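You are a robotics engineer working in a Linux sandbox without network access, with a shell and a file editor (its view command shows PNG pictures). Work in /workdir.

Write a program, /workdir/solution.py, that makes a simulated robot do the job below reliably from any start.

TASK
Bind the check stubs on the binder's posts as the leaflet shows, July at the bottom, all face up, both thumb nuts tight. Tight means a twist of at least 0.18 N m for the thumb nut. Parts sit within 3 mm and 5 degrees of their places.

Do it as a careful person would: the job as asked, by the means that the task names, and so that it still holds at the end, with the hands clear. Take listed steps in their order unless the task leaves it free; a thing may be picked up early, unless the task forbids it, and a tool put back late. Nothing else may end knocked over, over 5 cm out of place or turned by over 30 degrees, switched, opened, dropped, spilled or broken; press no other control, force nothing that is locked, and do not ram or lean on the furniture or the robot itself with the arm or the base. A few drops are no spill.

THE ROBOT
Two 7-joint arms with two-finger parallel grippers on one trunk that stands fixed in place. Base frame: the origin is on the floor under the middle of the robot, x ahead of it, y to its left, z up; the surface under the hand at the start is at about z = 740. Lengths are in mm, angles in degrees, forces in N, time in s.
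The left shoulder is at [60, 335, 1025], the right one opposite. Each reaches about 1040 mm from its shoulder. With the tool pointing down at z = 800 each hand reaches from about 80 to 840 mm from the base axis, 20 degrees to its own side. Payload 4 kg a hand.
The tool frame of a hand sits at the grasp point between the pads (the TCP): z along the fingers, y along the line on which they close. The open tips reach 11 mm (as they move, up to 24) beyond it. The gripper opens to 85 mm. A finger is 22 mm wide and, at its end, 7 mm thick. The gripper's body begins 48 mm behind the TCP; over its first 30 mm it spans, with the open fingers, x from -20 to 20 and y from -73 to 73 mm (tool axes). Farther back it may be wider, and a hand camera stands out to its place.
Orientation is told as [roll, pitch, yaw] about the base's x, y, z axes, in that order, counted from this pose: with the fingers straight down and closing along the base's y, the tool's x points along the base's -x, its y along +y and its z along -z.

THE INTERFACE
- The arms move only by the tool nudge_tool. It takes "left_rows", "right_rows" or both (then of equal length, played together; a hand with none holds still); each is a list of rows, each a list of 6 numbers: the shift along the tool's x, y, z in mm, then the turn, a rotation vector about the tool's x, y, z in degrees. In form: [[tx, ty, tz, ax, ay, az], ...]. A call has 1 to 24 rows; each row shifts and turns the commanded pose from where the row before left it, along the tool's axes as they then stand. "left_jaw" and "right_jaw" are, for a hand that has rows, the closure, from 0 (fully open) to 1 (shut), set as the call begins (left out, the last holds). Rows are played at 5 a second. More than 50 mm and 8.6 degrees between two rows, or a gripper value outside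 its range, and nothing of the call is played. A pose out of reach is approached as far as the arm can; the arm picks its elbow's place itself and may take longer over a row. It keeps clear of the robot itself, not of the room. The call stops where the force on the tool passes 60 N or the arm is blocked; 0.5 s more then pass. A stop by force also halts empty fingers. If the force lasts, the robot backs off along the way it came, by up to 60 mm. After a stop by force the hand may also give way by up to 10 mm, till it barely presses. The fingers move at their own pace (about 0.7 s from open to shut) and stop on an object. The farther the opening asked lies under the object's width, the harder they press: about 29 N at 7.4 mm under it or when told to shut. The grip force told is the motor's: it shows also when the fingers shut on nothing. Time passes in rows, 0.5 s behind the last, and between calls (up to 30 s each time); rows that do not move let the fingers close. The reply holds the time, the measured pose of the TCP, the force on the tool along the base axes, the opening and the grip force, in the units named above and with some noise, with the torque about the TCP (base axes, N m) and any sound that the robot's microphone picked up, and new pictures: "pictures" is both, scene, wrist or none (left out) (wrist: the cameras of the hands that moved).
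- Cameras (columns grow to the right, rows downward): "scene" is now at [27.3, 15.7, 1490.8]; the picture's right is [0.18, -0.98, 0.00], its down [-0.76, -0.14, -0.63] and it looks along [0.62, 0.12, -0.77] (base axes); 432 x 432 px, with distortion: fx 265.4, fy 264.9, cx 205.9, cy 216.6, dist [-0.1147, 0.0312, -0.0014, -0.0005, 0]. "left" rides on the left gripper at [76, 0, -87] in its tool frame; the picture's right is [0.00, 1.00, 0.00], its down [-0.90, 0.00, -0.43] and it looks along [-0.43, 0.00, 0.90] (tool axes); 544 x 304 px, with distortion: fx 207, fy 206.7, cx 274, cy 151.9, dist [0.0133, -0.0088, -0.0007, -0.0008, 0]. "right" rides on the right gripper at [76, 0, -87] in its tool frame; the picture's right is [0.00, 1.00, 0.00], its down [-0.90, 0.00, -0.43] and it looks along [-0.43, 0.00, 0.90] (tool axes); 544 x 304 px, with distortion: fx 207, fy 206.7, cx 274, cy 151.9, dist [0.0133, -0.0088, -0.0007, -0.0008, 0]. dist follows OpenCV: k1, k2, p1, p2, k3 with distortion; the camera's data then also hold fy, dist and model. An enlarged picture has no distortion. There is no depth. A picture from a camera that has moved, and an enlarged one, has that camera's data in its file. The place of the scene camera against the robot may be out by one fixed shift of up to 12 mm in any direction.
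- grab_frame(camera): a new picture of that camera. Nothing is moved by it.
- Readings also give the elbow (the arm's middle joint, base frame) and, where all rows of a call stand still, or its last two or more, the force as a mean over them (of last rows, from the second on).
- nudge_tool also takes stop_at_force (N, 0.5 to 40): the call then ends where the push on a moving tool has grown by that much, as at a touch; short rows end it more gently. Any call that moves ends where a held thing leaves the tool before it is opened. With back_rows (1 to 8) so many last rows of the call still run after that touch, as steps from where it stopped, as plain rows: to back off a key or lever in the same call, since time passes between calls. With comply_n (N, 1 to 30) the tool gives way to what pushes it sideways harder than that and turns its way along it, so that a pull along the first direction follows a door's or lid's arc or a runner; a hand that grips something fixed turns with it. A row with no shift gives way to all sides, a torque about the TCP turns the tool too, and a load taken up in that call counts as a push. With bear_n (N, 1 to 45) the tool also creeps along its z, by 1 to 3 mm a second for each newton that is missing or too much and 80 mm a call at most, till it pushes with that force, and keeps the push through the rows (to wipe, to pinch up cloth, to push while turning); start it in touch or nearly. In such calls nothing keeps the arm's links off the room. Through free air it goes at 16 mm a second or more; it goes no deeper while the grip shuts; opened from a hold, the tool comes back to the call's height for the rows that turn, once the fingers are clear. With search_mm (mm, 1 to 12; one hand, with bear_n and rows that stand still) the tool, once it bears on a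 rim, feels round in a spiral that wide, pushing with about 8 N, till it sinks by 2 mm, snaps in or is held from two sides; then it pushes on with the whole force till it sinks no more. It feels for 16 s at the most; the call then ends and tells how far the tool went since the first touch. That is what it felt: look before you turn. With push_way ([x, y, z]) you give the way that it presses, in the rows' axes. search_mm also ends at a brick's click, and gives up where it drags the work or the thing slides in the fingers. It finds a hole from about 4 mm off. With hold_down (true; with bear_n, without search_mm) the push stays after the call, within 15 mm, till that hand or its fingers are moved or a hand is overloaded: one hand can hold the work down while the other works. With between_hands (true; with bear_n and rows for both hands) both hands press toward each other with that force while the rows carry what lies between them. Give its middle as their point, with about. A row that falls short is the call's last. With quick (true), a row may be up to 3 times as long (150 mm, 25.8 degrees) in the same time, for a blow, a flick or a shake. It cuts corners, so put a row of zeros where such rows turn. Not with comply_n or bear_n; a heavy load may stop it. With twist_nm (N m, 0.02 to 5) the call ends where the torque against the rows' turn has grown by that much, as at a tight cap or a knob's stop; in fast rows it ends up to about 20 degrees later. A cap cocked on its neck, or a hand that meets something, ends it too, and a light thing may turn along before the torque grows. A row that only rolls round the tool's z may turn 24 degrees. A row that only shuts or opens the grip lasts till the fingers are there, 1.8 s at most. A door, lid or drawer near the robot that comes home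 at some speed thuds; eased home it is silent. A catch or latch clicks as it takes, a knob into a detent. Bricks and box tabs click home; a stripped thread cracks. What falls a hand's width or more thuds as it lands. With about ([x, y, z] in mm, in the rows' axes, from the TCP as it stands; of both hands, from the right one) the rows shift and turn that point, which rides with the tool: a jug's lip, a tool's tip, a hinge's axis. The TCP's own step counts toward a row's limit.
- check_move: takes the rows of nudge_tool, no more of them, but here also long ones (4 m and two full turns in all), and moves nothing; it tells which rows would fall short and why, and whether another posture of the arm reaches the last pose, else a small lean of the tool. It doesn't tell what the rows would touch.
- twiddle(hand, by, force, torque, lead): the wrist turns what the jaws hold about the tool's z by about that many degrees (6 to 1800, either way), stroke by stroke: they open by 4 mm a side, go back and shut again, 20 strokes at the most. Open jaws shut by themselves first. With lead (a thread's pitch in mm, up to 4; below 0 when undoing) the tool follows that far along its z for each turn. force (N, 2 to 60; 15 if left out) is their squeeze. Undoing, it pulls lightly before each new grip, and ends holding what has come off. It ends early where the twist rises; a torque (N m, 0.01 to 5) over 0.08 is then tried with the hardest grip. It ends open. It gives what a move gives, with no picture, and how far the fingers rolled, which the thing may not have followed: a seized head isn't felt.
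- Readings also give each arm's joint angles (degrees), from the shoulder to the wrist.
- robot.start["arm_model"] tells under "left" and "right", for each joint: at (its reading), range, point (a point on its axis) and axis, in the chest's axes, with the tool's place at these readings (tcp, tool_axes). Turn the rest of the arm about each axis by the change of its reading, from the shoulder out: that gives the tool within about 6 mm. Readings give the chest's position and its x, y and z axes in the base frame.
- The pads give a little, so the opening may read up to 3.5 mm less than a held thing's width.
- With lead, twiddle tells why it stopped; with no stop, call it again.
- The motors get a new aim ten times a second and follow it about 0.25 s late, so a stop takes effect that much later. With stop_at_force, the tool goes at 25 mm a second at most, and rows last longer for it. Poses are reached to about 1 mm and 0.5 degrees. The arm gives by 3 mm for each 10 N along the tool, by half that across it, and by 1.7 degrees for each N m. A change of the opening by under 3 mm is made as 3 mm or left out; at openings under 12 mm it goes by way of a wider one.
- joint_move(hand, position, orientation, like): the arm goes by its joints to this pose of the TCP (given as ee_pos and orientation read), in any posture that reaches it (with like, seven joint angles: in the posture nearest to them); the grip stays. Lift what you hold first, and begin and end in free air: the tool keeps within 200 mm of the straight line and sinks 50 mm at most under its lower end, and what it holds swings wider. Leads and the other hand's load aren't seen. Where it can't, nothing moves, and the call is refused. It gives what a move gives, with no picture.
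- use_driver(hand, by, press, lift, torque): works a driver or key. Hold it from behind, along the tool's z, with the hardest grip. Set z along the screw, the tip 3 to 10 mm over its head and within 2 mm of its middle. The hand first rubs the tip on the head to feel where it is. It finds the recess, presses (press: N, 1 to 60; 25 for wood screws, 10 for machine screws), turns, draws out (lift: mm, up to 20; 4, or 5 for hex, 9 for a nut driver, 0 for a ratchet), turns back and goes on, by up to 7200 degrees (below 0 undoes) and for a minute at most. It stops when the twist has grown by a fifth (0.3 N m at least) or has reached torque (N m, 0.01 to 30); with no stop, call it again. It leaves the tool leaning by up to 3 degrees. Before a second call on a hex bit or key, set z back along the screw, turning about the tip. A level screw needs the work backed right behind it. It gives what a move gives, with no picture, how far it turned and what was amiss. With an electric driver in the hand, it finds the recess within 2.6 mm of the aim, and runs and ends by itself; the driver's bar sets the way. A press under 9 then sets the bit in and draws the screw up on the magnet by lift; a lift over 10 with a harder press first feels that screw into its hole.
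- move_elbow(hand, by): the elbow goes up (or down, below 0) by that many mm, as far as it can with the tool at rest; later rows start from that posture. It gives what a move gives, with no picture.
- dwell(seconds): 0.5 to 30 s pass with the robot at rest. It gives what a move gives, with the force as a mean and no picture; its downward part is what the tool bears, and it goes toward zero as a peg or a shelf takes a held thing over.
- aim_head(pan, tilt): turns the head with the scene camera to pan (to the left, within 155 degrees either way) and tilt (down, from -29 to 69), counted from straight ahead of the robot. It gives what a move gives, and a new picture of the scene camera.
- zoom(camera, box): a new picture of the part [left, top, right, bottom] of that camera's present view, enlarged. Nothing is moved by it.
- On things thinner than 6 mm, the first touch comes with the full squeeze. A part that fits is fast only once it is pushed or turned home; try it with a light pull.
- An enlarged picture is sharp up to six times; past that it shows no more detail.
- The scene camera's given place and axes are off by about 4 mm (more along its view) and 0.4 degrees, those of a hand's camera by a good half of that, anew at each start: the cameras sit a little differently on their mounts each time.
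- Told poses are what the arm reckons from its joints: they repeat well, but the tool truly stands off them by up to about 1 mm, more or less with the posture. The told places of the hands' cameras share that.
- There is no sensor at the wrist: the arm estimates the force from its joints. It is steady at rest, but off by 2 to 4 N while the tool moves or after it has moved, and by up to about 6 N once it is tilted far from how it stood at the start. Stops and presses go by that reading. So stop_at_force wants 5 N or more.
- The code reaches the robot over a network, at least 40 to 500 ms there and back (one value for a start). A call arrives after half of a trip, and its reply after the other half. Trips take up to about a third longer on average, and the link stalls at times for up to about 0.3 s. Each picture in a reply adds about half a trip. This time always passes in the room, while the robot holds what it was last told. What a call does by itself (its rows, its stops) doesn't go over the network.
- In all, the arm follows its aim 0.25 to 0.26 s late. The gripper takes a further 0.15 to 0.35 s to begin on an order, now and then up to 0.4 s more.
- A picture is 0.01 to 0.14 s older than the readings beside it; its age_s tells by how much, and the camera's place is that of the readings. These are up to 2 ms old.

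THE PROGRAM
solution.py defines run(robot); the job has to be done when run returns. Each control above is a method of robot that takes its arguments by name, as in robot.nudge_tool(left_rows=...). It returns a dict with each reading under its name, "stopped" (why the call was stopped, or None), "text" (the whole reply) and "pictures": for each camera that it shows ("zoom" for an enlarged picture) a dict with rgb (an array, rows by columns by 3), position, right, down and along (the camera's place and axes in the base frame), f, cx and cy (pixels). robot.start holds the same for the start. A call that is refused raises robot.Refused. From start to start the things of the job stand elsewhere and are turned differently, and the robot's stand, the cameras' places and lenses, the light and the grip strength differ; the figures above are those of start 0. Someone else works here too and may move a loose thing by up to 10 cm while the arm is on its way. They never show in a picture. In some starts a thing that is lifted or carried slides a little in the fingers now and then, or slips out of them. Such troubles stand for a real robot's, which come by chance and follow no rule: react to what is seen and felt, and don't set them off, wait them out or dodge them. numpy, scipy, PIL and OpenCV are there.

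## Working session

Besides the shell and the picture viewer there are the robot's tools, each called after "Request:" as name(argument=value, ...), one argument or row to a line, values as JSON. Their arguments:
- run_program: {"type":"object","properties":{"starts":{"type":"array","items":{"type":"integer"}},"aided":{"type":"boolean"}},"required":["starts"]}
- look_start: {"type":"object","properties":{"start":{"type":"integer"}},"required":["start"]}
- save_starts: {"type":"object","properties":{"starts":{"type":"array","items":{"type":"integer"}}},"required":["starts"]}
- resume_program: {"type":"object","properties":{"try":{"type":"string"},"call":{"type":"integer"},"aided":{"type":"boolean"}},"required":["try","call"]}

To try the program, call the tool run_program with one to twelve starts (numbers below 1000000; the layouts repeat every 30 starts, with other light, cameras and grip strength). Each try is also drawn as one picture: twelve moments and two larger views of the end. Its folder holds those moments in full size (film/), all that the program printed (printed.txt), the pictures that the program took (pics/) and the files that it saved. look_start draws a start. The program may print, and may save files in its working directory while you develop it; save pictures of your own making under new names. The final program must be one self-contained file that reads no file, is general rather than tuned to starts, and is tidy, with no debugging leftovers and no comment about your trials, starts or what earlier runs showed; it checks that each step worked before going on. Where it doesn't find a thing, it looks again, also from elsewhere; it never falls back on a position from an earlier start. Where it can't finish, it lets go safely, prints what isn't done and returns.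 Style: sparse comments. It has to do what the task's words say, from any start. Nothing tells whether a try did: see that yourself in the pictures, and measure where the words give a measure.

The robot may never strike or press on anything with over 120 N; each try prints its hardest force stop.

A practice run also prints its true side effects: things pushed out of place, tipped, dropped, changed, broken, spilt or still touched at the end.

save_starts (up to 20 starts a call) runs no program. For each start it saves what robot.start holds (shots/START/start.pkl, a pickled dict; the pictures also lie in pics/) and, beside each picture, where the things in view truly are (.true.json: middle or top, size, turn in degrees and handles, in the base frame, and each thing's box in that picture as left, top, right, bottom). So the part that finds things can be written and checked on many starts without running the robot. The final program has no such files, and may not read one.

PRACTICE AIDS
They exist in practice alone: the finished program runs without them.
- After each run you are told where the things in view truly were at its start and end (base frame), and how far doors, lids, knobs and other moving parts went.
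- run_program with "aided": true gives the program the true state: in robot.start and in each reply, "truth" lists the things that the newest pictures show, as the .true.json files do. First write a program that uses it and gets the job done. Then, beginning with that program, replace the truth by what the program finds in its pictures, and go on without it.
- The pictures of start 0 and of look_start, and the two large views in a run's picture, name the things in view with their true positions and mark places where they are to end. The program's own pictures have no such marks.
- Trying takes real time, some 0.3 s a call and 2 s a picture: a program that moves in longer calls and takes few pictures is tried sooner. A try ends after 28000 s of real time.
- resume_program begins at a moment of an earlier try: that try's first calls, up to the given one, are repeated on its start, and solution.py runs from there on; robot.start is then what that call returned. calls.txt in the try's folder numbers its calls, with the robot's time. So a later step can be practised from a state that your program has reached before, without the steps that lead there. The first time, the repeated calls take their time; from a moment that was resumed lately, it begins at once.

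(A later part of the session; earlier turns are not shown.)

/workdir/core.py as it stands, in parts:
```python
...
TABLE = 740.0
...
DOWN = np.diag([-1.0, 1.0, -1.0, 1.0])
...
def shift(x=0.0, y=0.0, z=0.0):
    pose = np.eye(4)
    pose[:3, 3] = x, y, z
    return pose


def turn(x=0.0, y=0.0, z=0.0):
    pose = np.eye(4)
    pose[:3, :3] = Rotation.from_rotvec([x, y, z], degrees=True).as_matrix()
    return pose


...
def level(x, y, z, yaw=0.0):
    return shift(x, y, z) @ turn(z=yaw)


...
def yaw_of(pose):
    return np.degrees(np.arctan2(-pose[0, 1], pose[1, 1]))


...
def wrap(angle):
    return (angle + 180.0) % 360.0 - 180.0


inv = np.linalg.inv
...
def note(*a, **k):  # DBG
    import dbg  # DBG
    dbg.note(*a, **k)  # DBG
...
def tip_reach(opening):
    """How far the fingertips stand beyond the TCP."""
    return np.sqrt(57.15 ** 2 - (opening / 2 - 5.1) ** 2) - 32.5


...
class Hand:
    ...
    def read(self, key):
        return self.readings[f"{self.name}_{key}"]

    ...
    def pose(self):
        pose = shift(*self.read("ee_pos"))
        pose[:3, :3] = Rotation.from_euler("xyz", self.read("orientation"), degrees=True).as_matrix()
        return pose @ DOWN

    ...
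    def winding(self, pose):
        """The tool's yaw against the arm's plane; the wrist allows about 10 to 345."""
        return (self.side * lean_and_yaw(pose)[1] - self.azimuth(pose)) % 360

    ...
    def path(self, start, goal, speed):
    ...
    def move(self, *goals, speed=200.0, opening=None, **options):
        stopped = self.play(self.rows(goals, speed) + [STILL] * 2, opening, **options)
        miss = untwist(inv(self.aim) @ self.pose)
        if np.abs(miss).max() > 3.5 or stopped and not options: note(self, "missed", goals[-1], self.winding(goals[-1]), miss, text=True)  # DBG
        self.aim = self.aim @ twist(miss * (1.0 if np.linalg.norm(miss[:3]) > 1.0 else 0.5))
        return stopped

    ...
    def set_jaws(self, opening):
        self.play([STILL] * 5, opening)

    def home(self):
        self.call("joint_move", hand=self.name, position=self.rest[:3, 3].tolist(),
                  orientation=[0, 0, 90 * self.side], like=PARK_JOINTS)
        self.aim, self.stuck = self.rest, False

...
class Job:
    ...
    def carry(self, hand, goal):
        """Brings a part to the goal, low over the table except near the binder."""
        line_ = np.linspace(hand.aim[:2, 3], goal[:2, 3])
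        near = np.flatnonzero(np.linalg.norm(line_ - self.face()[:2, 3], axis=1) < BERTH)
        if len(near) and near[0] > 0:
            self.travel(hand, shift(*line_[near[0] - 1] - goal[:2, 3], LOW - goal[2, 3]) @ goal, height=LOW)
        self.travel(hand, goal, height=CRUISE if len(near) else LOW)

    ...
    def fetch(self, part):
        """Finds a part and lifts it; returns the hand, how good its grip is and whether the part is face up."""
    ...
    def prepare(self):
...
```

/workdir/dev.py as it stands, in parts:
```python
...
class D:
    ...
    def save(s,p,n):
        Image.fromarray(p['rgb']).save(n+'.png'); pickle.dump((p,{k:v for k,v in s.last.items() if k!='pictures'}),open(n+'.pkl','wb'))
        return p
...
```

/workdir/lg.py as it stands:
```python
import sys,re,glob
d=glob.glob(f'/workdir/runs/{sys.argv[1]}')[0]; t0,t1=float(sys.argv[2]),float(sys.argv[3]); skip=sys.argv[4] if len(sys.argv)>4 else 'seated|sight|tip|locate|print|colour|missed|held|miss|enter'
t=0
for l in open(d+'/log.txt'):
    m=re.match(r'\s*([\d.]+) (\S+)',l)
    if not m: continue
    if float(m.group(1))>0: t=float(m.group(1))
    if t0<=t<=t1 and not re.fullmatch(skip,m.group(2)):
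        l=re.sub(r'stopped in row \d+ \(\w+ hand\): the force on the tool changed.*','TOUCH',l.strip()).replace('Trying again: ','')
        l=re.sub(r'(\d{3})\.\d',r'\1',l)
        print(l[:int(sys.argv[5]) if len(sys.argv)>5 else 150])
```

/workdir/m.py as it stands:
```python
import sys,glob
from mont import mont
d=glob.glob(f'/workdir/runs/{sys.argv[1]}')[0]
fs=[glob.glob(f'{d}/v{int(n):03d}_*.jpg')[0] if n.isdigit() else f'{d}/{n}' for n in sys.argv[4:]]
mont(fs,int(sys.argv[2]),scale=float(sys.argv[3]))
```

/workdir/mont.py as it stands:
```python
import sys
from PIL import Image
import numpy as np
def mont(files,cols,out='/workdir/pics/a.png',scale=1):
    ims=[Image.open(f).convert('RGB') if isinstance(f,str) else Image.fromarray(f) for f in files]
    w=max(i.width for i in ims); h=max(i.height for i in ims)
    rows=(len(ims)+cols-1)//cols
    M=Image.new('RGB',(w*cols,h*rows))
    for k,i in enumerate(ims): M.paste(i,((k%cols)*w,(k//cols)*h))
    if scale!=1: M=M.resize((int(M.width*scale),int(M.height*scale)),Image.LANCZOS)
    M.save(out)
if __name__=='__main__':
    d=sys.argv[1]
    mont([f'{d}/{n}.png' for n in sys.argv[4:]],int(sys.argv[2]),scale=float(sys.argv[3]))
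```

```bash
cd /workdir && sed -n 186,198p runs/037_start17/log.txt | cut -c1-250; n=$(sed -n 189,196p runs/037_start17/log.txt | grep seated | grep -o "v[0-9]*" | tr -d v); echo $n; python3 m.py 037_start17 2 1 $n; python3 sh.py 037_start23 690 920; echo; python3 sh.py 037_start8 700 1210
```

```text
   0.0 print 0.58 
 549.9 down -1.40 [-0.10 1.50 -2.70] - 
 553.1 shut 54.0 16.3 [0.20 2.80 -1.30] 
 554.6 INJECT third quarter divider late 
 564.8 PRINT Trying again: injected 
 564.8 TROUBLE   TRUE [515.0 67.0 805.0 46.0 62]
 568.4 seated [0.63 1.20 2.76 0.00 0.00 0.07] 0.63 [22.7 28.8 27.7] 0.32 0.64 v083
 570.2 tip [462.2 37.0 840.0 46.0 0.00] 0.84 v084
 570.2 tip [517.5 94.9 840.0 46.0 0.00] 0.89 v085
 572.2 seated [0.52 0.07 1.36 0.00 0.00 0.23] 0.84 [29.9 38.8 35.7] 0.31 0.58 v086
 572.2 RESULT ok third  late 17 s 0 troubles 
   0.0 locate 1.83 [518.2 400.6 763.0 -88.7 0.53] 1.00 
 575.8 far October stubs [518.2 400.6 763.0 -88.7 0.53] v087
083 086
S126 n128[478 -107 755 -3 9] down-0.3 shut53.9 set n130[420 -240 762 -92 0] down-1.5 shut53.9 set n132[421 -239 763 -93 1] down-1.1 shut53.9 low RESULT ok Septem late 108 s 0 troubles n140[507 133 752 -87 1] down-1.1 shut53.9 INJECT third quarter divider late T[483 -105 745 -4 171]
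828 f144- f145- S146 n148[] f149- "Stopped: cannot convert float NaN to int" "Not done: putting on divider" "Not done: putting on October stubs" "Not done: putting on November stubs" "Not done: putting on December stubs" "Not done: putting on divider" "Not done: putting on cover" "Not done: putting on washer" "Not done: putting on washer" "Not done: putting on thumb nut" "Not done: putting on thumb nut" "Not done: tightening a thumb nut" "Not done: tightening a thumb nut"

S112 n114[447 186 765 -84 23] down1.9 shut54.1 low RESULT ok Septem way 75 s 0 troubles n122[531 120 750 -94 9] down4.6 shut50.5 T[534 115 749 -93 9]
786 n128[534 120 751 -94 9] down4.9 shut60.1 T[529 115 750 -92 10]
818 f132- S133 f134- S135 f136- S137 f138- S139 n141[] S143 f144- S145 n147[] "divider is not to be seen" T[]
1017 S151 f152- S153 f154- S155 f157- S158 S160 f161- S162 "divider is not to be seen" T[]
1197 RESULT FAILED third  none 439 s 4 troubles "Stopped: divider is not to be seen" "Not done: putting on divider" "Not done: putting on October stubs" "Not done: putting on November stubs" "Not done: putting on December stubs" "Not done: putting on divider" "Not done: putting on cover" "Not done: putting on washer" "Not done: putting on washer" "Not done: putting on thumb nut" "Not done: putting on thumb nut" "Not done: tightening a thumb nut" "Not done: tightening a thumb nut"
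```

View /workdir/pics/a.png

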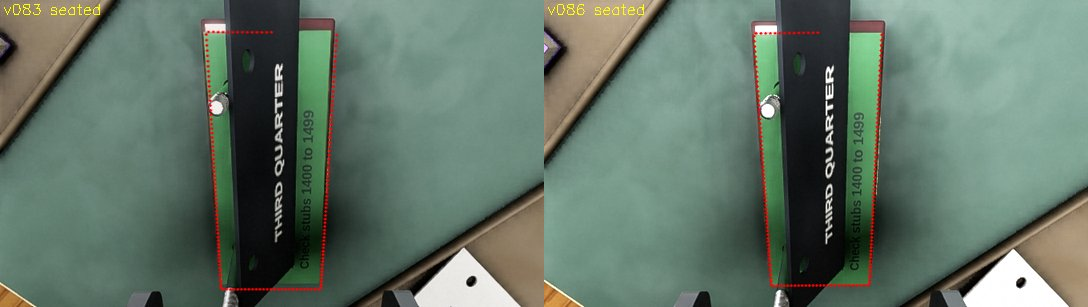

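```bash
cd /workdir && python3 m.py 037_start23 3 0.8 144 145 147 148 149 150; cp pics/a.png pics/b.png; python3 m.py 037_start8 3 0.8 122 128 132 134 140 141 144 146 147; python3 lg.py 037_start23 828 885 | cut -c1-200 | grep -v "^ *0.0 locate" ; grep -A30 "^ 786" runs/037_start8/log.txt | head -5; awk '/v131/,/v134/' runs/037_start8/log.txt | cut -c1-160
```

```text
843 far third quarter divider - v144
852 far third quarter divider - v145
862 survey [0 0 0 3 2 2 1 2 1] v146
875 far third quarter divider [475 -104 745 176 8.15] v147
882 near - v148
 786.2 shut 50.5 0.10 [-1.30 -1.40 -1.20] 
 786.2 PRINT Trying again: no grip on the third quarter divider 
 786.2 TROUBLE   TRUE [534.0 115.0 749.0 -93.0 9]
 795.6 seated [0.25 0.91 2.30 0.00 0.00 0.15] 0.79 [75.3 135.6 92.8] 0.49 0.11 v123
 797.4 tip [532.5 -27.4 840.0 -79.7 0.00] 0.91 v124
 828.1 tip [546.5 -105.9 840.0 -79.8 0.00] 0.85 v131
   0.0 locate 0.59 [500.2 154.1 752.1 -90.6 0.37] 1.00 
   0.0 locate 0.59 [500.2 154.1 752.1 -90.6 0.37] 1.00 
   0.0 locate 0.91 [506.4 110.5 811.9 -100.2 57.0] 0.54 
 835.9 far third quarter divider - v132
 845.5 survey [1 0 0 1 1 1 1 3 1] v133
   0.0 locate 1.14 [337.4 290.3 749.6 89.0 10.1] 0.98 
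   0.0 locate 1.26 [302.8 263.6 837.8 40.7 84.5] 0.10 
   0.0 locate 1.26 [302.8 263.6 837.8 40.7 84.5] 0.10 
 860.9 far third quarter divider - v134
```

View /workdir/pics/b.png

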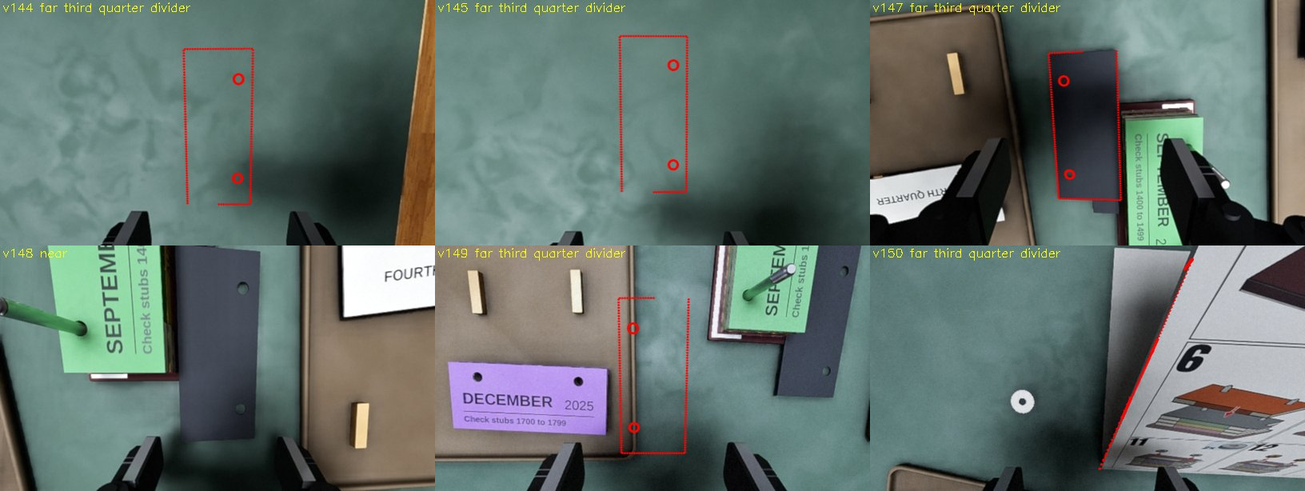

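View /workdir/pics/a.png

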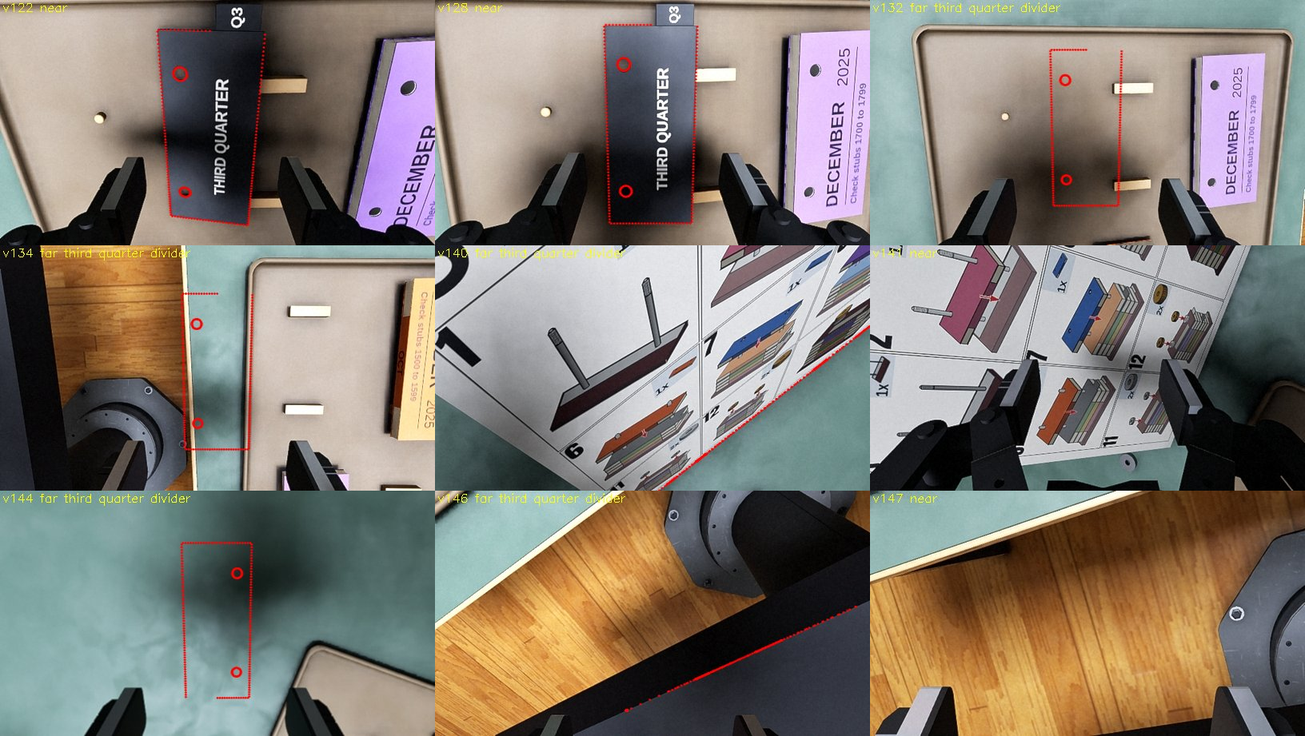

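```bash
cd /workdir && python3 lg.py 037_start8 775 830 | cut -c1-200 | grep -v "^ *0.0 \|tip\|seated"; grep -n "" runs/037_start8/calls.txt | awk -F'[ :]+' '1' | sed -n '470,500p' | cut -c1-220; python3 m.py 037_start8 1 1 133
```

```text
778 near [531 120 750 -93.7 9.38] v122
783 down 4.63 [-2.30 -0.90 2.00] TOUCH
786 shut 50.5 0.10 [-1.30 -1.40 -1.20]
786 PRINT no grip on the third quarter divider
786 TROUBLE   TRUE [534 115 749 -93.0 9]
806 far third quarter divider [533 119 750 -93.6 9.35] v127
809 near [533 119 750 -93.6 9.46] v128
814 down 4.94 [0.90 -0.30 0.70] TOUCH
817 shut 60.1 0.20 [-0.60 -0.70 0.80]
817 PRINT no grip on the third quarter divider
817 TROUBLE   TRUE [529 115 750 -92.0 10] [530 115 750 -93.0 8]
470:470 762.0 s nudge_tool
471:471 764.0 s nudge_tool
472:472 764.2 s zoom
473:473 769.6 s nudge_tool
474:474 770.5 s nudge_tool
475:475 770.6 s zoom
476:476 776.5 s nudge_tool
477:477 778.1 s nudge_tool
478:478 778.2 s zoom
479:479 780.9 s nudge_tool
480:480 783.2 s nudge_tool
481:481 784.4 s nudge_tool
482:482 786.2 s nudge_tool
483:483 786.3 s grab_frame
484:484 786.5 s grab_frame
485:485 788.4 s nudge_tool
486:486 792.0 s nudge_tool
487:487 795.6 s nudge_tool
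488:488 795.7 s zoom
489:489 797.4 s nudge_tool
490:490 797.5 s zoom
491:491 797.7 s zoom
492:492 799.4 s nudge_tool
493:493 799.5 s zoom
494:494 803.1 s nudge_tool
495:495 806.9 s nudge_tool
496:496 807.0 s zoom
497:497 809.5 s nudge_tool
498:498 809.6 s zoom
499:499 812.3 s nudge_tool
500:500 814.6 s nudge_tool
```

View /workdir/runs/037_start8/film.png

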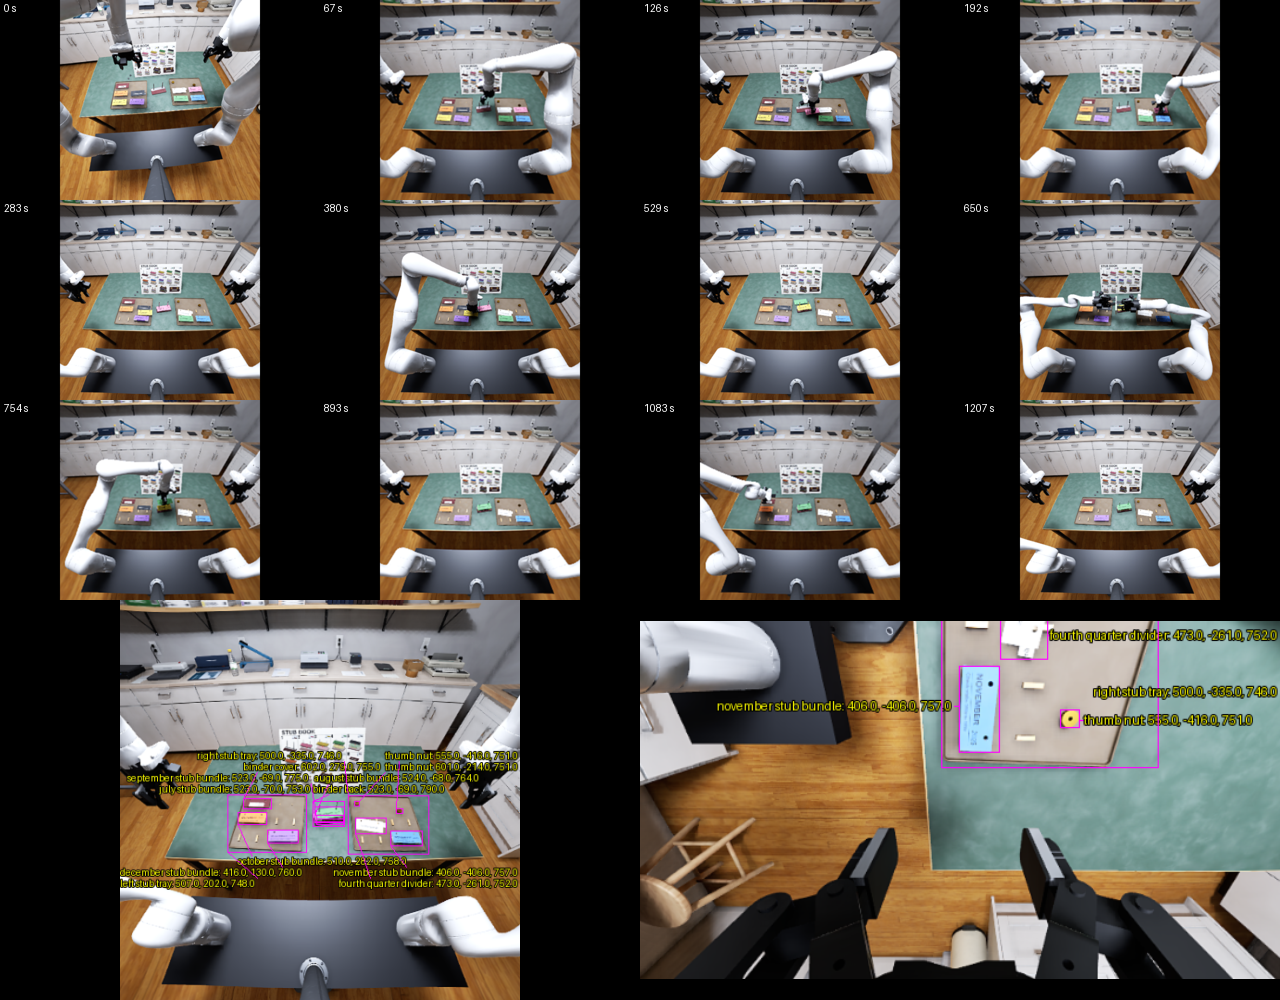

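```bash
cd /workdir && sed -n '498,508p' runs/037_start8/calls.txt; cat > solution.py <<'EOF'
import numpy as np
from PIL import Image
def run(robot):
    S=[[0.0]*6]
    def show(r,tag):
        T=[(t['name'][:8],t['centre'],t['yaw'],t['tilt']) for t in r.get('truth',[]) if t['name'].startswith(('third','left stub'))]
        print(tag,r['t'],r['left_ee_pos'],r['left_orientation'],r['left_opening'],r['left_gripper_force'],r['left_force'],T)
        Image.fromarray(r['pictures']['left']['rgb']).save(f'p_{tag}.png')
    show(robot.nudge_tool(left_rows=S,pictures='wrist'),'a')
    show(robot.nudge_tool(left_rows=S*5,left_jaw=1-50/85,pictures='wrist'),'b')
    show(robot.nudge_tool(left_rows=S*5,pictures='wrist'),'c')
    show(robot.nudge_tool(left_rows=[[0,0,-5,0,0,0]]*4,pictures='wrist'),'d')
EOF
```

```text
498 809.6 s zoom
499 812.3 s nudge_tool
500 814.6 s nudge_tool
501 815.8 s nudge_tool
502 817.9 s nudge_tool
503 818.0 s grab_frame
504 818.2 s grab_frame
505 819.1 s nudge_tool
506 822.7 s nudge_tool
507 826.3 s nudge_tool
508 826.4 s zoom
```

Request:
resume_program(
  try="037_start8",
  call=501,
  aided=true,
)

```text
start 8: the program ran to its end; ended at 822 s after 4 calls; force stops 0; side effects: none; picture: runs/038_start8/film.png
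truly, at the start (base frame, mm): binder back middle [522.0, -64.0, 790.0], turned -81.0 degrees; july stub bundle middle [498.0, -409.0, 757.0], turned -90.0 degrees; august stub bundle middle [418.0, 286.0, 757.0], turned -92.0 degrees; september stub bundle middle [411.0, -252.0, 757.0], turned -94.0 degrees; third quarter divider middle [504.0, 122.0, 753.0], turned -89.0 degrees; october stub bundle middle [510.0, 282.0, 757.0], turned -91.0 degrees; november stub bundle middle [406.0, -406.0, 757.0], turned -93.0 degrees; december stub bundle middle [412.0, 132.0, 757.0], turned -95.0 degrees; fourth quarter divider middle [503.0, -261.0, 753.0], turned -90.0 degrees; binder cover middle [602.0, 279.0, 754.0], turned -92.0 degrees; post washer middle [741.0, 210.0, 743.0], turned 85.0 degrees; post washer middle [699.0, 228.0, 743.0], turned -65.0 degrees; thumb nut middle [601.0, -214.0, 751.0], turned -36.0 degrees; thumb nut middle [555.0, -416.0, 751.0], turned 88.0 degrees; right stub tray middle [500.0, -335.0, 746.0], turned -92.0 degrees; left stub tray middle [507.0, 202.0, 746.0], turned -92.0 degrees
truly, at the end (base frame, mm): binder back middle [523.0, -69.0, 790.0], turned -80.0 degrees; july stub bundle middle [523.0, -70.0, 753.0], turned -79.0 degrees; august stub bundle middle [524.0, -68.0, 764.0], turned -80.0 degrees; september stub bundle middle [523.0, -69.0, 775.0], turned -80.0 degrees; third quarter divider middle [527.0, 115.0, 750.0], turned -92.0 degrees; october stub bundle middle [510.0, 282.0, 757.0], turned -91.0 degrees; november stub bundle middle [406.0, -406.0, 757.0], turned -93.0 degrees; december stub bundle middle [416.0, 130.0, 757.0], turned -90.0 degrees; fourth quarter divider middle [473.0, -261.0, 752.0], turned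 -99.0 degrees; binder cover middle [602.0, 279.0, 754.0], turned -92.0 degrees; thumb nut middle [601.0, -214.0, 751.0], turned -36.0 degrees; thumb nut middle [555.0, -416.0, 751.0], turned 88.0 degrees; left stub tray middle [507.0, 202.0, 746.0], turned -92.0 degrees; binder leaflet middle [809.0, -47.0, 873.0], turned -88.0 degrees; right stub tray middle [500.0, -335.0, 746.0], turned -92.0 degrees
a 816.6 [535.8, 124.9, 770.4] [9.8, 15.1, 88.8] 65.3 0.0 [-0.4, -0.4, 0.3] [('third qu', [534.0, 114.0, 749.0], -93.0, 9), ('left stu', [507.0, 202.0, 746.0], -92.0, 0)]
b 818.6 [534.9, 124.0, 770.8] [10.3, 15.0, 89.0] 59.7 0.2 [-0.2, -0.6, 0.8] [('third qu', [526.0, 115.0, 751.0], -92.0, 6), ('left stu', [507.0, 202.0, 746.0], -92.0, 0)]
c 820.4 [535.7, 124.4, 771.8] [10.0, 15.0, 89.0] 50.5 0.6 [0.0, 0.3, 2.3] [('third qu', [528.0, 115.0, 753.0], -92.0, 0), ('left stu', [507.0, 202.0, 746.0], -92.0, 0)]
d 821.9 [538.2, 128.8, 789.6] [10.1, 15.1, 89.0] 50.5 0.0 [-0.2, -0.1, -1.2] [('third qu', [527.0, 115.0, 750.0], -92.0, 11), ('left stu', [507.0, 202.0, 746.0], -92.0, 0)]
```

```bash
cd /workdir && python3 m.py 038_start8 2 1 p_a.png p_b.png p_c.png p_d.png
```

```text
(no output)
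```

View /workdir/pics/a.png

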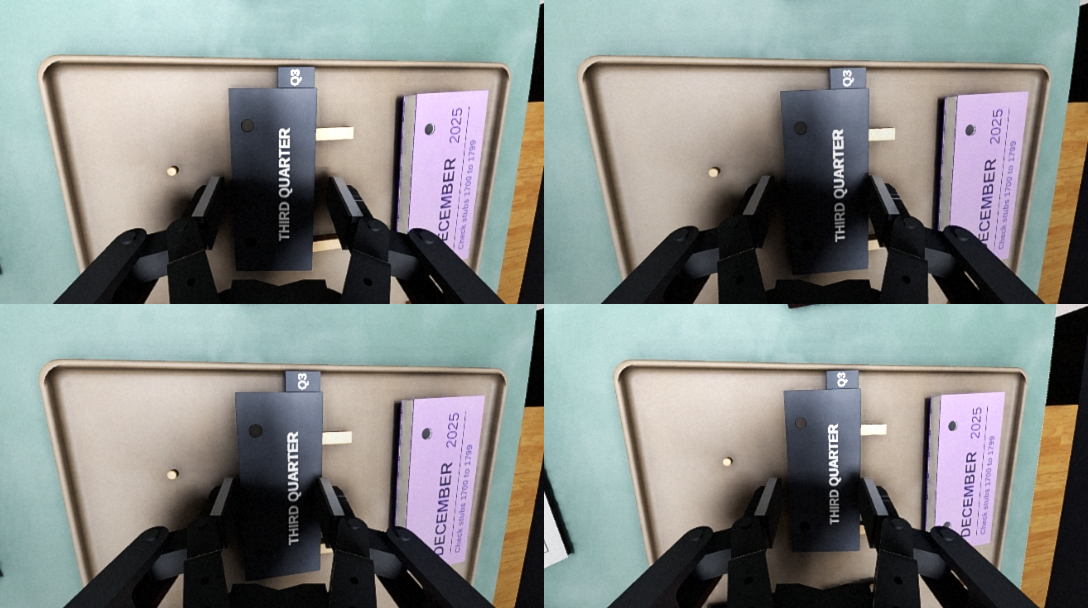

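```bash
cd /workdir && python3 sh.py 037_start5 1822 3390 | cut -c1-170; echo; python3 sh.py 037_start27 918 1880 | cut -c1-250; echo; python3 sh.py 037_start27 2753 4015 | cut -c1-170;  echo; python3 sh.py 037_start9 2006 2640 | cut -c1-200
```

```text
T[532 -58 747 -23 12]
1830 S256 n258[525 -56 747 -23 12] down11.9 T[532 -58 747 -23 12]
1884 n263[527 -55 748 -23 12] down5.0 shut50.5 T[531 -59 742 -22 2]
1919 n268[525 -58 741 -21 0] RUB269[-75 0] short0.0 T[529 -61 741 -20 0]
1966 n274[524 -58 742 -20 0] RUB275[-98 17] short-0.7 T[528 -60 741 -20 0]
2013 f279- S281 n283[522 -57 742 -20 0] PUSH284[-38 14] short3.5 T[528 -61 741 -20 0]
2100 n289[522 -57 742 -20 0] RUB290[-100 0] short-0.9 T[525 -60 741 -19 0]
2150 f294- S296 n298[520 -57 742 -18 0] PUSH299[-38 13] short3.0 T[525 -60 741 -18 0]
2238 n304[519 -57 742 -18 1] PUSH305[-52 17] short3.0 T[524 -61 741 -17 0]
2288 n310[518 -58 742 -18 1] PUSH311[-95 30] short3.5 T[523 -61 741 -17 0]
2339 f315- S317 n319[518 -58 742 -17 1] PUSH320[-38 12] short3.3 T[523 -61 741 -16 0]
2430 n325[517 -58 742 -16 0] PUSH326[-38 11] short3.4 T[522 -61 741 -16 0]
2478 n331[516 -59 742 -16 0] RUB332[-94 34] short-1.0 T[521 -61 741 -16 0]
2528 f336- S338 n340[515 -58 742 -15 0] PUSH341[-39 11] short3.5 T[520 -61 741 -15 0]
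2615 n346[514 -58 743 -15 1] PUSH347[-53 14] short2.8 T[520 -61 741 -14 0]
2664 n352[514 -59 742 -14 1] PUSH353[-39 10] short3.2 T[519 -62 741 -14 0]
2714 n358[513 -59 742 -14 0] RUB359[-94 34] short-0.9 T[517 -61 741 -13 0]
2764 f363- S365 n367[512 -58 742 -13 0] PUSH368[-39 9] short3.3 T[517 -61 741 -13 0]
2850 n373[511 -59 742 -13 0] PUSH374[-98 22] short3.5 T[516 -62 741 -12 0]
2901 f378- S380 n382[510 -60 742 -12 0] RUB383[-54 10] short-0.6 T[515 -62 741 -12 0]
2990 n388[510 -59 742 -12 1] PUSH389[-39 8] short3.4 T[515 -62 741 -11 0]
3036 n394[509 -60 742 -11 1] PUSH395[-8 -39]notclear T[515 -62 741 -11 0]
3068 n400[509 -60 742 -11 1] PUSH401[-98 20] short3.2 T[514 -62 741 -11 0]
3117 f405- S407 n409[508 -60 742 -11 0] RUB410[-98 17] short-0.7 T[513 -62 741 -10 0]
3208 n415[] S417 n419[507 -60 742 -10 3] PUSH420[-98 18] short3.4 T[512 -62 741 -10 0]
3303 n425[] S427 n429[506 -60 742 -10 0] PUSH430[-9 -54]notclear RESULT FAILED fourth late 1561 s 25 troubles "Stopped: too many tries" "Not done: putting on divider" "No

T[482 -16 747 151 174]
928 f114- f115- S116 n118[] f119- f120- S121 n123[488 -19 747 -29 5] RUB124[-55 0] short1.0 T[480 -16 748 151 174]
1075 n129[] S130 n132[486 -19 747 -29 5] RUB133[-94 34] short1.2 T[479 -15 747 151 174]
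1174 f138- f139- S140 n142[] f143- f144- S145 n147[] S148 f149- S150 f151- S152 f153- S154 n156[] "divider is not to be seen" T[479 -15 747 151 174]
1471 S160 n162[] f163- f164- S165 f166- S167 f168- S169 f170- S171 f172- S173 n175[484 -18 746 -29 5] PUSH176[48 -26] short2.0 T[527 -38 749 154 171]
1717 n181[532 -40 751 -27 13] down1.5 shut54.4 set n183[364 -149 753 96 0] down-1.5 shut54.0 handed set n186[475 236 753 -78 2] down-1.6 shut54.0 low RESULT ok third  near 962 s 4 troubles

T[454 -18 747 152 174]
2764 S292 n294[459 -21 749 -28 6] RUB295[-87 50] short0.3 T[452 -17 747 152 174]
2836 f299- S301 n303[458 -20 749 -28 6] RUB304[-77 64] short0.4 T[451 -16 747 152 174]
2926 f308- S310 n312[456 -18 749 -28 5] RUB313[-94 34] short0.2 T[450 -15 747 152 174]
3016 n318[] S320 n322[455 -18 749 -28 6] RUB323[-74 13] short-0.2 T[449 -15 747 152 174]
3120 f327- S329 n331[454 -17 748 -28 6] PUSH332[-35 19] short3.9 T[437 -7 747 151 168]
3210 n337[442 -9 748 -29 7] RUB338[-98 17] short-0.1 T[435 -6 747 151 173]
3266 f342- S344 n346[440 -9 746 -29 4] RUB347[-87 50] short2.0 T[434 -6 746 151 173]
3356 f351- n353[440 -8 748 -29 7] RUB354[-39 -7] short-0.2 T[434 -5 747 151 174]
3423 n359[439 -8 748 -29 8] PUSH360[-88 48] short4.4 T[433 -5 746 151 173]
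3476 f364- S366 n368[439 -7 748 -29 6] RUB369[-75 0] short-0.2 T[432 -5 747 152 174]
3567 f373- S375 n377[] n379[437 -7 748 -29 6] PUSH380[-88 48] short4.9 T[432 -4 746 151 173]
3681 f384- S386 n388[437 -7 746 -29 5] PUSH389[-35 19] short6.0 T[431 -4 746 152 173]
3776 n394[436 -6 748 -29 7] PUSH395[-35 19] short4.1 T[431 -4 746 152 173]
3826 n400[436 -6 748 -29 7] PUSH401[48 -26] short-0.1 T[480 -27 748 152 173]
3876 n406[485 -30 749 -28 6] down-1.0 shut54.0 set n408[452 -140 754 99 0] down-2.4 shut54.0 handed set n411[383 234 754 90 0] down-0.9 shut54.0 RESULT ok fourth way 1259

T[476 61 831 140 31]
2017 S255 n257[] n259[482 58 831 140 29] PUSH260[77 -64] short-2.7 T[531 42 817 160 0]
2217 n266[538 40 818 160 1] down-1.4 shut54.0 "stopped in row 6 (left hand): held thing" T[513 -60 741 168 180]
2253 f271- S272 n274[518 -59 741 -12 1] down15.4 T[513 -60 741 168 180]
2312 n279[518 -59 742 -12 0] down14.8 T[513 -60 741 168 180]
2345 n284[518 -59 742 -12 0] RUB285[39 7] short0.0 T[537 -54 741 168 180]
2392 n290[542 -54 742 -12 1] down8.4 T[537 -54 741 168 180]
2426 n295[543 -54 742 -12 0] down8.2 T[537 -54 741 168 180]
2460 n300[542 -54 742 -12 1] RUB301[40 0] short-0.3 T[562 -53 741 168 180]
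2508 n306[567 -52 741 -12 0] down4.7 shut54.0 set n308[469 -169 754 86 0] down-1.9 shut54.0 handed set n311[450 250 754 90 0] down-1.5 shut54.0 RESULT ok fourth late 631 s 8 troubles INJECT fourth qua
```

```bash
cd /workdir && python3 m.py 037_start5 3 0.8 269 284 311; cp pics/a.png pics/b.png; python3 m.py 037_start27 3 0.8 124 295 332 360 401 406; python3 - <<'EOF'
from PIL import Image
a=Image.open('/workdir/pics/b.png'); b=Image.open('/workdir/pics/a.png')
c=Image.new('RGB',(max(a.width,b.width),a.height+b.height)); c.paste(a,(0,0)); c.paste(b,(0,a.height)); c.save('/workdir/pics/a.png')
EOF
grep -E "drag|slid" runs/037_start5/log.txt | sed -n '/v269/,/v320/p' | cut -c1-200
```

```text
1949.1 drag [524.8 -57.7 741.3 -20.8 0.00] [-75.0 0.00 0.00] 1.45 [521.7 -56.5 765.7 -143.9 0.00] 0.00 True v269
1966.1 slid 0.00 [448.5 -55.3 765.0 -143.9 0.67] [2.90 -0.50 4.90] - 
1995.2 drag [523.5 -57.7 742.0 -20.4 0.00] [-98.5 17.4 0.00] 3.09 [520.3 -56.5 766.4 -143.8 0.00] 0.00 True v275
2013.1 slid -0.65 [422.5 -40.1 763.7 -143.7 0.14] [2.80 -2.50 6.90] - 
2083.5 drag [522.3 -57.2 741.9 -19.9 0.00] [-37.6 13.6 0.00] 3.60 [603.6 -86.7 760.4 70.1 0.00] 5.00 True v284
2100.3 slid 3.55 [563.0 -72.0 765.7 70.1 0.45] [3.10 -3.40 3.50] - 
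2132.1 drag [521.9 -57.4 742.2 -19.5 0.00] [-100.0 0.00 0.00] 4.69 [518.7 -56.2 766.6 -143.7 0.00] 0.00 True v290
2150.5 slid -0.88 [421.1 -55.7 764.1 -143.8 0.14] [3.20 -2.10 5.70] - 
2220.7 drag [519.8 -57.1 742.4 -18.5 0.00] [-37.9 12.7 0.00] 4.16 [601.8 -84.6 760.8 71.5 0.00] 5.00 True v299
2237.6 slid 2.98 [559.8 -69.5 765.9 71.1 0.10] [2.20 -1.80 4.00] - 
2269.4 drag [519.1 -57.4 742.5 -18.0 0.00] [-52.3 17.0 0.00] 4.99 [601.3 -84.1 760.9 72.0 0.00] 5.00 True v305
2287.5 slid 2.99 [545.5 -65.7 765.9 72.0 0.41] [2.60 -3.40 3.50] - 
2320.1 drag [518.4 -57.8 742.0 -17.5 0.00] [-95.4 30.0 0.00] 5.76 [600.9 -83.8 760.5 72.5 0.00] 5.00 True v311
2339.3 slid 3.45 [501.0 -51.9 765.7 72.5 0.14] [4.00 -2.70 4.40] - 
2413.0 drag [517.5 -57.9 742.1 -16.8 0.00] [-38.3 11.6 0.00] 6.37 [600.3 -82.9 760.6 73.2 0.00] 5.00 True v320
```

View /workdir/pics/a.png

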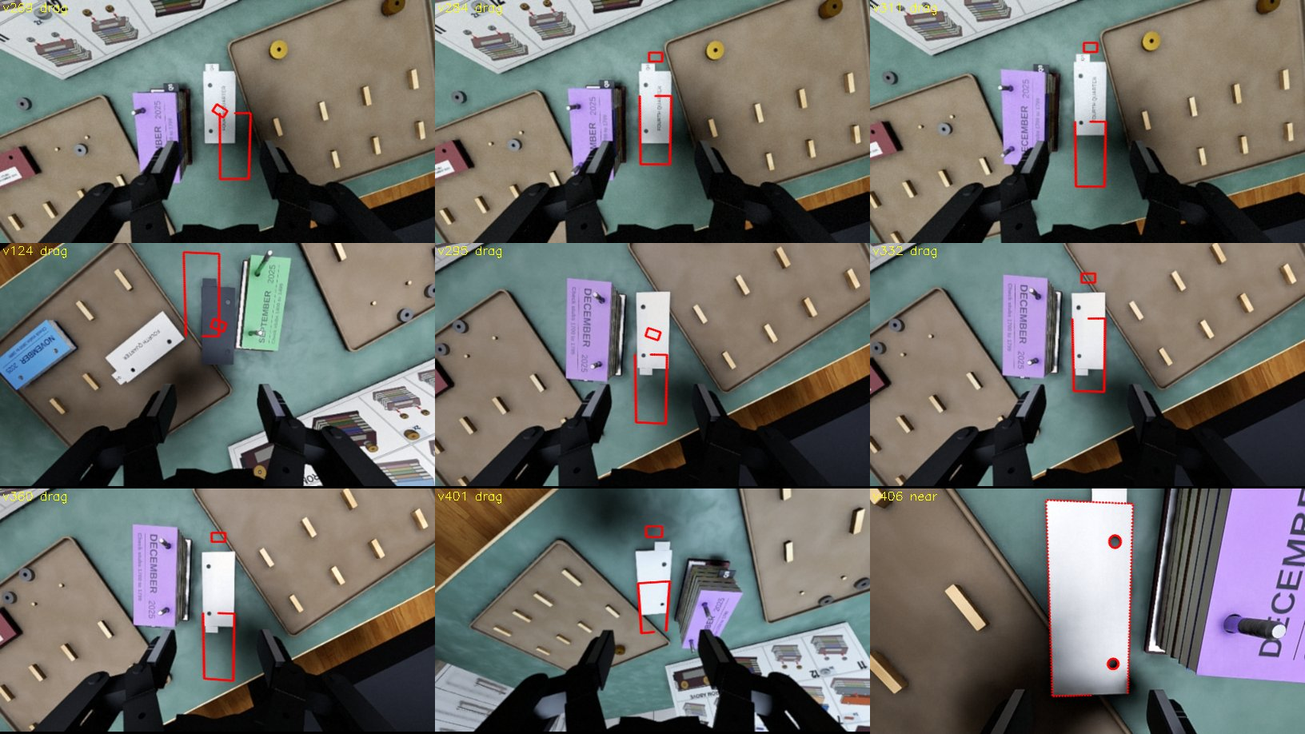

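```bash
cd /workdir && cat > exp9.py <<'EOF'
import sys; sys.path.insert(0,'/workdir')
import core, numpy as np
from core import *
def where(j,hand):
    T=j.robot.grab_frame(camera=hand.name).get('truth',[])
    t=[t for t in T if t['name'].startswith('third')][0]
    return level(*t['centre'][:2],742,t['yaw'])
def attempt(j,hand,home,name,kind,pitch=0,roll=0,force=6,opening=0.0,along='y',lift=0.0,speed=25,fixed=None):
    p=where(j,hand); u=p[:3,0]*(1 if (home[:3,3]-p[:3,3])@p[:3,0]>0 else -1)
    yaw=np.degrees(np.arctan2(u[1],u[0]))-(90 if along=='y' else 0)
    at=p[:3,3]-u*(68.5+18)*(kind=='push')
    ways=[]
    for flip,s in ((0,1),(180,-1)):
        foot=level(*at[:2],742-4*(kind=='push')+11*abs(np.sin(np.radians(pitch)))+7*abs(np.sin(np.radians(roll))),yaw+flip)@DOWN@turn(y=pitch*s)@turn(x=roll*s)
        ways.append(foot@shift(z=-tip_reach(opening)))
    tool=min(ways,key=lambda t:abs(hand.winding(t)-175))
    hand.move(shift(z=60)@tool,opening=opening); hand.move(shift(z=9)@tool); f0=np.array(hand.read('force'))
    hand.move(shift(z=-5)@tool,speed=15,stop_at_force=5); short=hand.pose[2,3]-tool[2,3]; f1=hand.read('force')[2]-f0[2]
    if kind=='push':
        hand.move(shift(*u*42+(0,0,lift))@hand.pose,speed=speed,stop_at_force=12)
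    elif fixed is not None:
        hand.move(shift(z=-fixed)@hand.pose,speed=10); f1=hand.read('force')[2]-f0[2]; hand.move(shift(*u*30)@hand.aim,speed=speed)
    else:
        hand.move(shift(*u*30)@hand.aim,speed=speed,bear_n=force)
    f=np.array(hand.read('force'))-f0
    hand.move(shift(z=70)@hand.aim)
    q=where(j,hand)
    core.note(j,'EXP',name,int(round((q[:3,3]-p[:3,3])@u)),int(wrap(yaw_of(q)-yaw_of(p))),short,f1,f@u,f[2],(tool[:3,2]@u))
V=dict(r6=('rub',{}),r3=('rub',dict(force=3)),r12=('rub',dict(force=12)),r20=('rub',dict(force=20)),r6x=('rub',dict(along='x')),r6open=('rub',dict(opening=30.0,along='x')),r12open=('rub',dict(opening=30.0,along='x',force=12)),
 r6p=('rub',dict(pitch=15)),r6px=('rub',dict(pitch=15,along='x')),r6mx=('rub',dict(pitch=-15,along='x')),r6roll=('rub',dict(roll=15)),r6rollm=('rub',dict(roll=-15)),r6slow=('rub',dict(speed=8)),rfix=('rub',dict(fixed=1.0)),
 p=('push',{}),pp=('push',dict(pitch=15)),ppl=('push',dict(pitch=15,lift=0.8)),px=('push',dict(along='x')),ppx=('push',dict(pitch=15,along='x')),pmx=('push',dict(pitch=-15,along='x')),proll=('push',dict(roll=15)),prollm=('push',dict(roll=-15)),pdeep=('push',dict(lift=-1.5)),ppdeep=('push',dict(pitch=15,lift=-1.5)))
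def run(robot):
    j=Job(robot); j.prepare(); part=j.sheets[3]
    hand,_,_=j.fetch(part)
    face=j.face()
    place=level(max(365,face[0,3]-160),face[1,3],TABLE+2,0)
    place=level(640,j.sheets[8].home[1,3]+190,TABLE+2,0)@shift(-150)
    tools=[place@turn(z=s)@inv(hand.hold) for s in (0,180)]; t=min(tools,key=lambda t:abs(hand.winding(t)-175))
    j.carry(hand,shift(z=30)@t); hand.move(t,speed=20,stop_at_force=6); hand.set_jaws(part.gape); hand.move(shift(z=70)@hand.aim)
    for _ in range(2):
        for k,(kind,v) in V.items(): attempt(j,hand,place,k,kind,**v)
EOF
cp exp9.py solution.py
```

```text
(no output)
```

Request:
run_program(
  starts=[5,13,23],
  aided=true,
)

```text
start 5: the program ran to its end; ended at 605 s after 396 calls; force stops 0; side effects: none; picture: runs/039_start5/film.png
truly, at the start (base frame, mm): binder back middle [523.0, 31.0, 790.0], turned -21.0 degrees; july stub bundle middle [464.0, -334.0, 757.0], turned -89.0 degrees; august stub bundle middle [378.0, 350.0, 757.0], turned -90.0 degrees; september stub bundle middle [376.0, -178.0, 757.0], turned -93.0 degrees; third quarter divider middle [470.0, 190.0, 753.0], turned -87.0 degrees; october stub bundle middle [470.0, 350.0, 757.0], turned -89.0 degrees; november stub bundle middle [372.0, -332.0, 757.0], turned -92.0 degrees; december stub bundle middle [378.0, 196.0, 757.0], turned -93.0 degrees; fourth quarter divider middle [468.0, -186.0, 753.0], turned -89.0 degrees; binder cover middle [562.0, 350.0, 754.0], turned -90.0 degrees; post washer middle [546.0, 196.0, 747.0], turned 90.0 degrees; post washer middle [653.0, 250.0, 743.0], turned 40.0 degrees; thumb nut middle [579.0, -175.0, 751.0], turned -57.0 degrees; thumb nut middle [578.0, -359.0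, 751.0], turned -125.0 degrees; right stub tray middle [466.0, -260.0, 746.0], turned -91.0 degrees; left stub tray middle [470.0, 270.0, 746.0], turned -90.0 degrees
truly, at the end (base frame, mm): binder back middle [523.0, 31.0, 790.0], turned -21.0 degrees; july stub bundle middle [464.0, -334.0, 757.0], turned -89.0 degrees; august stub bundle middle [378.0, 350.0, 757.0], turned -90.0 degrees; september stub bundle middle [376.0, -178.0, 757.0], turned -93.0 degrees; third quarter divider middle [493.0, 560.0, 741.0], turned 17.0 degrees; october stub bundle middle [470.0, 350.0, 757.0], turned -89.0 degrees; november stub bundle middle [372.0, -332.0, 757.0], turned -92.0 degrees; december stub bundle middle [378.0, 196.0, 757.0], turned -93.0 degrees; fourth quarter divider middle [468.0, -186.0, 753.0], turned -89.0 degrees; binder cover middle [562.0, 350.0, 754.0], turned -90.0 degrees; post washer middle [546.0, 196.0, 747.0], turned 90.0 degrees; thumb nut middle [579.0, -175.0, 751.0], turned -57.0 degrees; thumb nut middle [578.0, -359.0, 751.0], turned -125.0 degrees; left stub tray middle [470.0, 270.0, 746.0], turned -90.0 degrees; right stub tray middle [466.0, -260.0, 746.0], turned -91.0 degrees

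start 13: the program ran to its end; ended at 542 s after 397 calls; force stops 0; side effects: none; picture: runs/039_start13/film.png
truly, at the start (base frame, mm): binder back middle [449.0, -85.0, 790.0], turned -78.0 degrees; july stub bundle middle [471.0, -451.0, 757.0], turned -86.0 degrees; august stub bundle middle [378.0, 250.0, 757.0], turned -90.0 degrees; september stub bundle middle [373.0, -300.0, 757.0], turned -90.0 degrees; third quarter divider middle [470.0, 90.0, 753.0], turned -87.0 degrees; october stub bundle middle [470.0, 250.0, 757.0], turned -89.0 degrees; november stub bundle middle [379.0, -454.0, 757.0], turned -89.0 degrees; december stub bundle middle [378.0, 96.0, 757.0], turned -93.0 degrees; fourth quarter divider middle [466.0, -303.0, 753.0], turned -86.0 degrees; binder cover middle [562.0, 250.0, 754.0], turned -90.0 degrees; post washer middle [605.0, 204.0, 747.0], turned 59.0 degrees; post washer middle [631.0, 115.0, 743.0], turned 55.0 degrees; thumb nut middle [592.0, -345.0, 751.0], turned -140.0 degrees; thumb nut middle [540.0, -485.0, 751.0], turned -75.0 degrees; right stub tray middle [468.0, -377.0, 746.0], turned -88.0 degrees; left stub tray middle [470.0, 170.0, 746.0], turned -90.0 degrees
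truly, at the end (base frame, mm): binder back middle [449.0, -85.0, 790.0], turned -78.0 degrees; july stub bundle middle [471.0, -451.0, 757.0], turned -86.0 degrees; august stub bundle middle [378.0, 250.0, 757.0], turned -90.0 degrees; september stub bundle middle [373.0, -300.0, 757.0], turned -90.0 degrees; third quarter divider middle [494.0, 452.0, 741.0], turned 16.0 degrees; october stub bundle middle [470.0, 250.0, 757.0], turned -89.0 degrees; november stub bundle middle [379.0, -454.0, 757.0], turned -89.0 degrees; december stub bundle middle [378.0, 96.0, 757.0], turned -93.0 degrees; fourth quarter divider middle [466.0, -303.0, 753.0], turned -86.0 degrees; binder cover middle [562.0, 250.0, 754.0], turned -90.0 degrees; thumb nut middle [592.0, -345.0, 751.0], turned -140.0 degrees; thumb nut middle [540.0, -485.0, 751.0], turned -75.0 degrees; left stub tray middle [470.0, 170.0, 746.0], turned -90.0 degrees; right stub tray middle [468.0, -377.0, 746.0], turned -88.0 degrees

start 23: the program ran to its end; ended at 544 s after 396 calls; force stops 0; side effects: none; picture: runs/039_start23/film.png
truly, at the start (base frame, mm): binder back middle [528.0, -51.0, 790.0], turned -3.0 degrees; july stub bundle middle [520.0, -394.0, 757.0], turned -88.0 degrees; august stub bundle middle [415.0, 285.0, 757.0], turned -90.0 degrees; september stub bundle middle [428.0, -240.0, 757.0], turned -92.0 degrees; third quarter divider middle [507.0, 126.0, 753.0], turned -87.0 degrees; october stub bundle middle [507.0, 286.0, 757.0], turned -89.0 degrees; november stub bundle middle [428.0, -394.0, 757.0], turned -91.0 degrees; december stub bundle middle [415.0, 131.0, 757.0], turned -93.0 degrees; fourth quarter divider middle [520.0, -246.0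, 753.0], turned -88.0 degrees; binder cover middle [599.0, 286.0, 754.0], turned -90.0 degrees; post washer middle [741.0, 255.0, 743.0], turned -26.0 degrees; post washer middle [635.0, 117.0, 747.0], turned -18.0 degrees; thumb nut middle [731.0, -295.0, 747.0], turned 161.0 degrees; thumb nut middle [603.0, -314.0, 751.0], turned -166.0 degrees; right stub tray middle [520.0, -320.0, 746.0], turned -90.0 degrees; left stub tray middle [507.0, 206.0, 746.0], turned -90.0 degrees
truly, at the end (base frame, mm): binder back middle [528.0, -51.0, 790.0], turned -3.0 degrees; july stub bundle middle [520.0, -394.0, 757.0], turned -88.0 degrees; august stub bundle middle [415.0, 285.0, 757.0], turned -90.0 degrees; september stub bundle middle [428.0, -240.0, 757.0], turned -92.0 degrees; third quarter divider middle [480.0, 487.0, 741.0], turned 13.0 degrees; october stub bundle middle [507.0, 286.0, 757.0], turned -89.0 degrees; november stub bundle middle [428.0, -394.0, 757.0], turned -91.0 degrees; december stub bundle middle [415.0, 131.0, 757.0], turned -93.0 degrees; fourth quarter divider middle [520.0, -246.0, 753.0], turned -88.0 degrees; binder cover middle [599.0, 286.0, 754.0], turned -90.0 degrees; post washer middle [635.0, 117.0, 747.0], turned -18.0 degrees; thumb nut middle [731.0, -295.0, 747.0], turned 161.0 degrees; thumb nut middle [603.0, -314.0, 751.0], turned -166.0 degrees; left stub tray middle [507.0, 206.0, 746.0], turned -90.0 degrees; right stub tray middle [520.0, -320.0, 746.0], turned -90.0 degrees
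```

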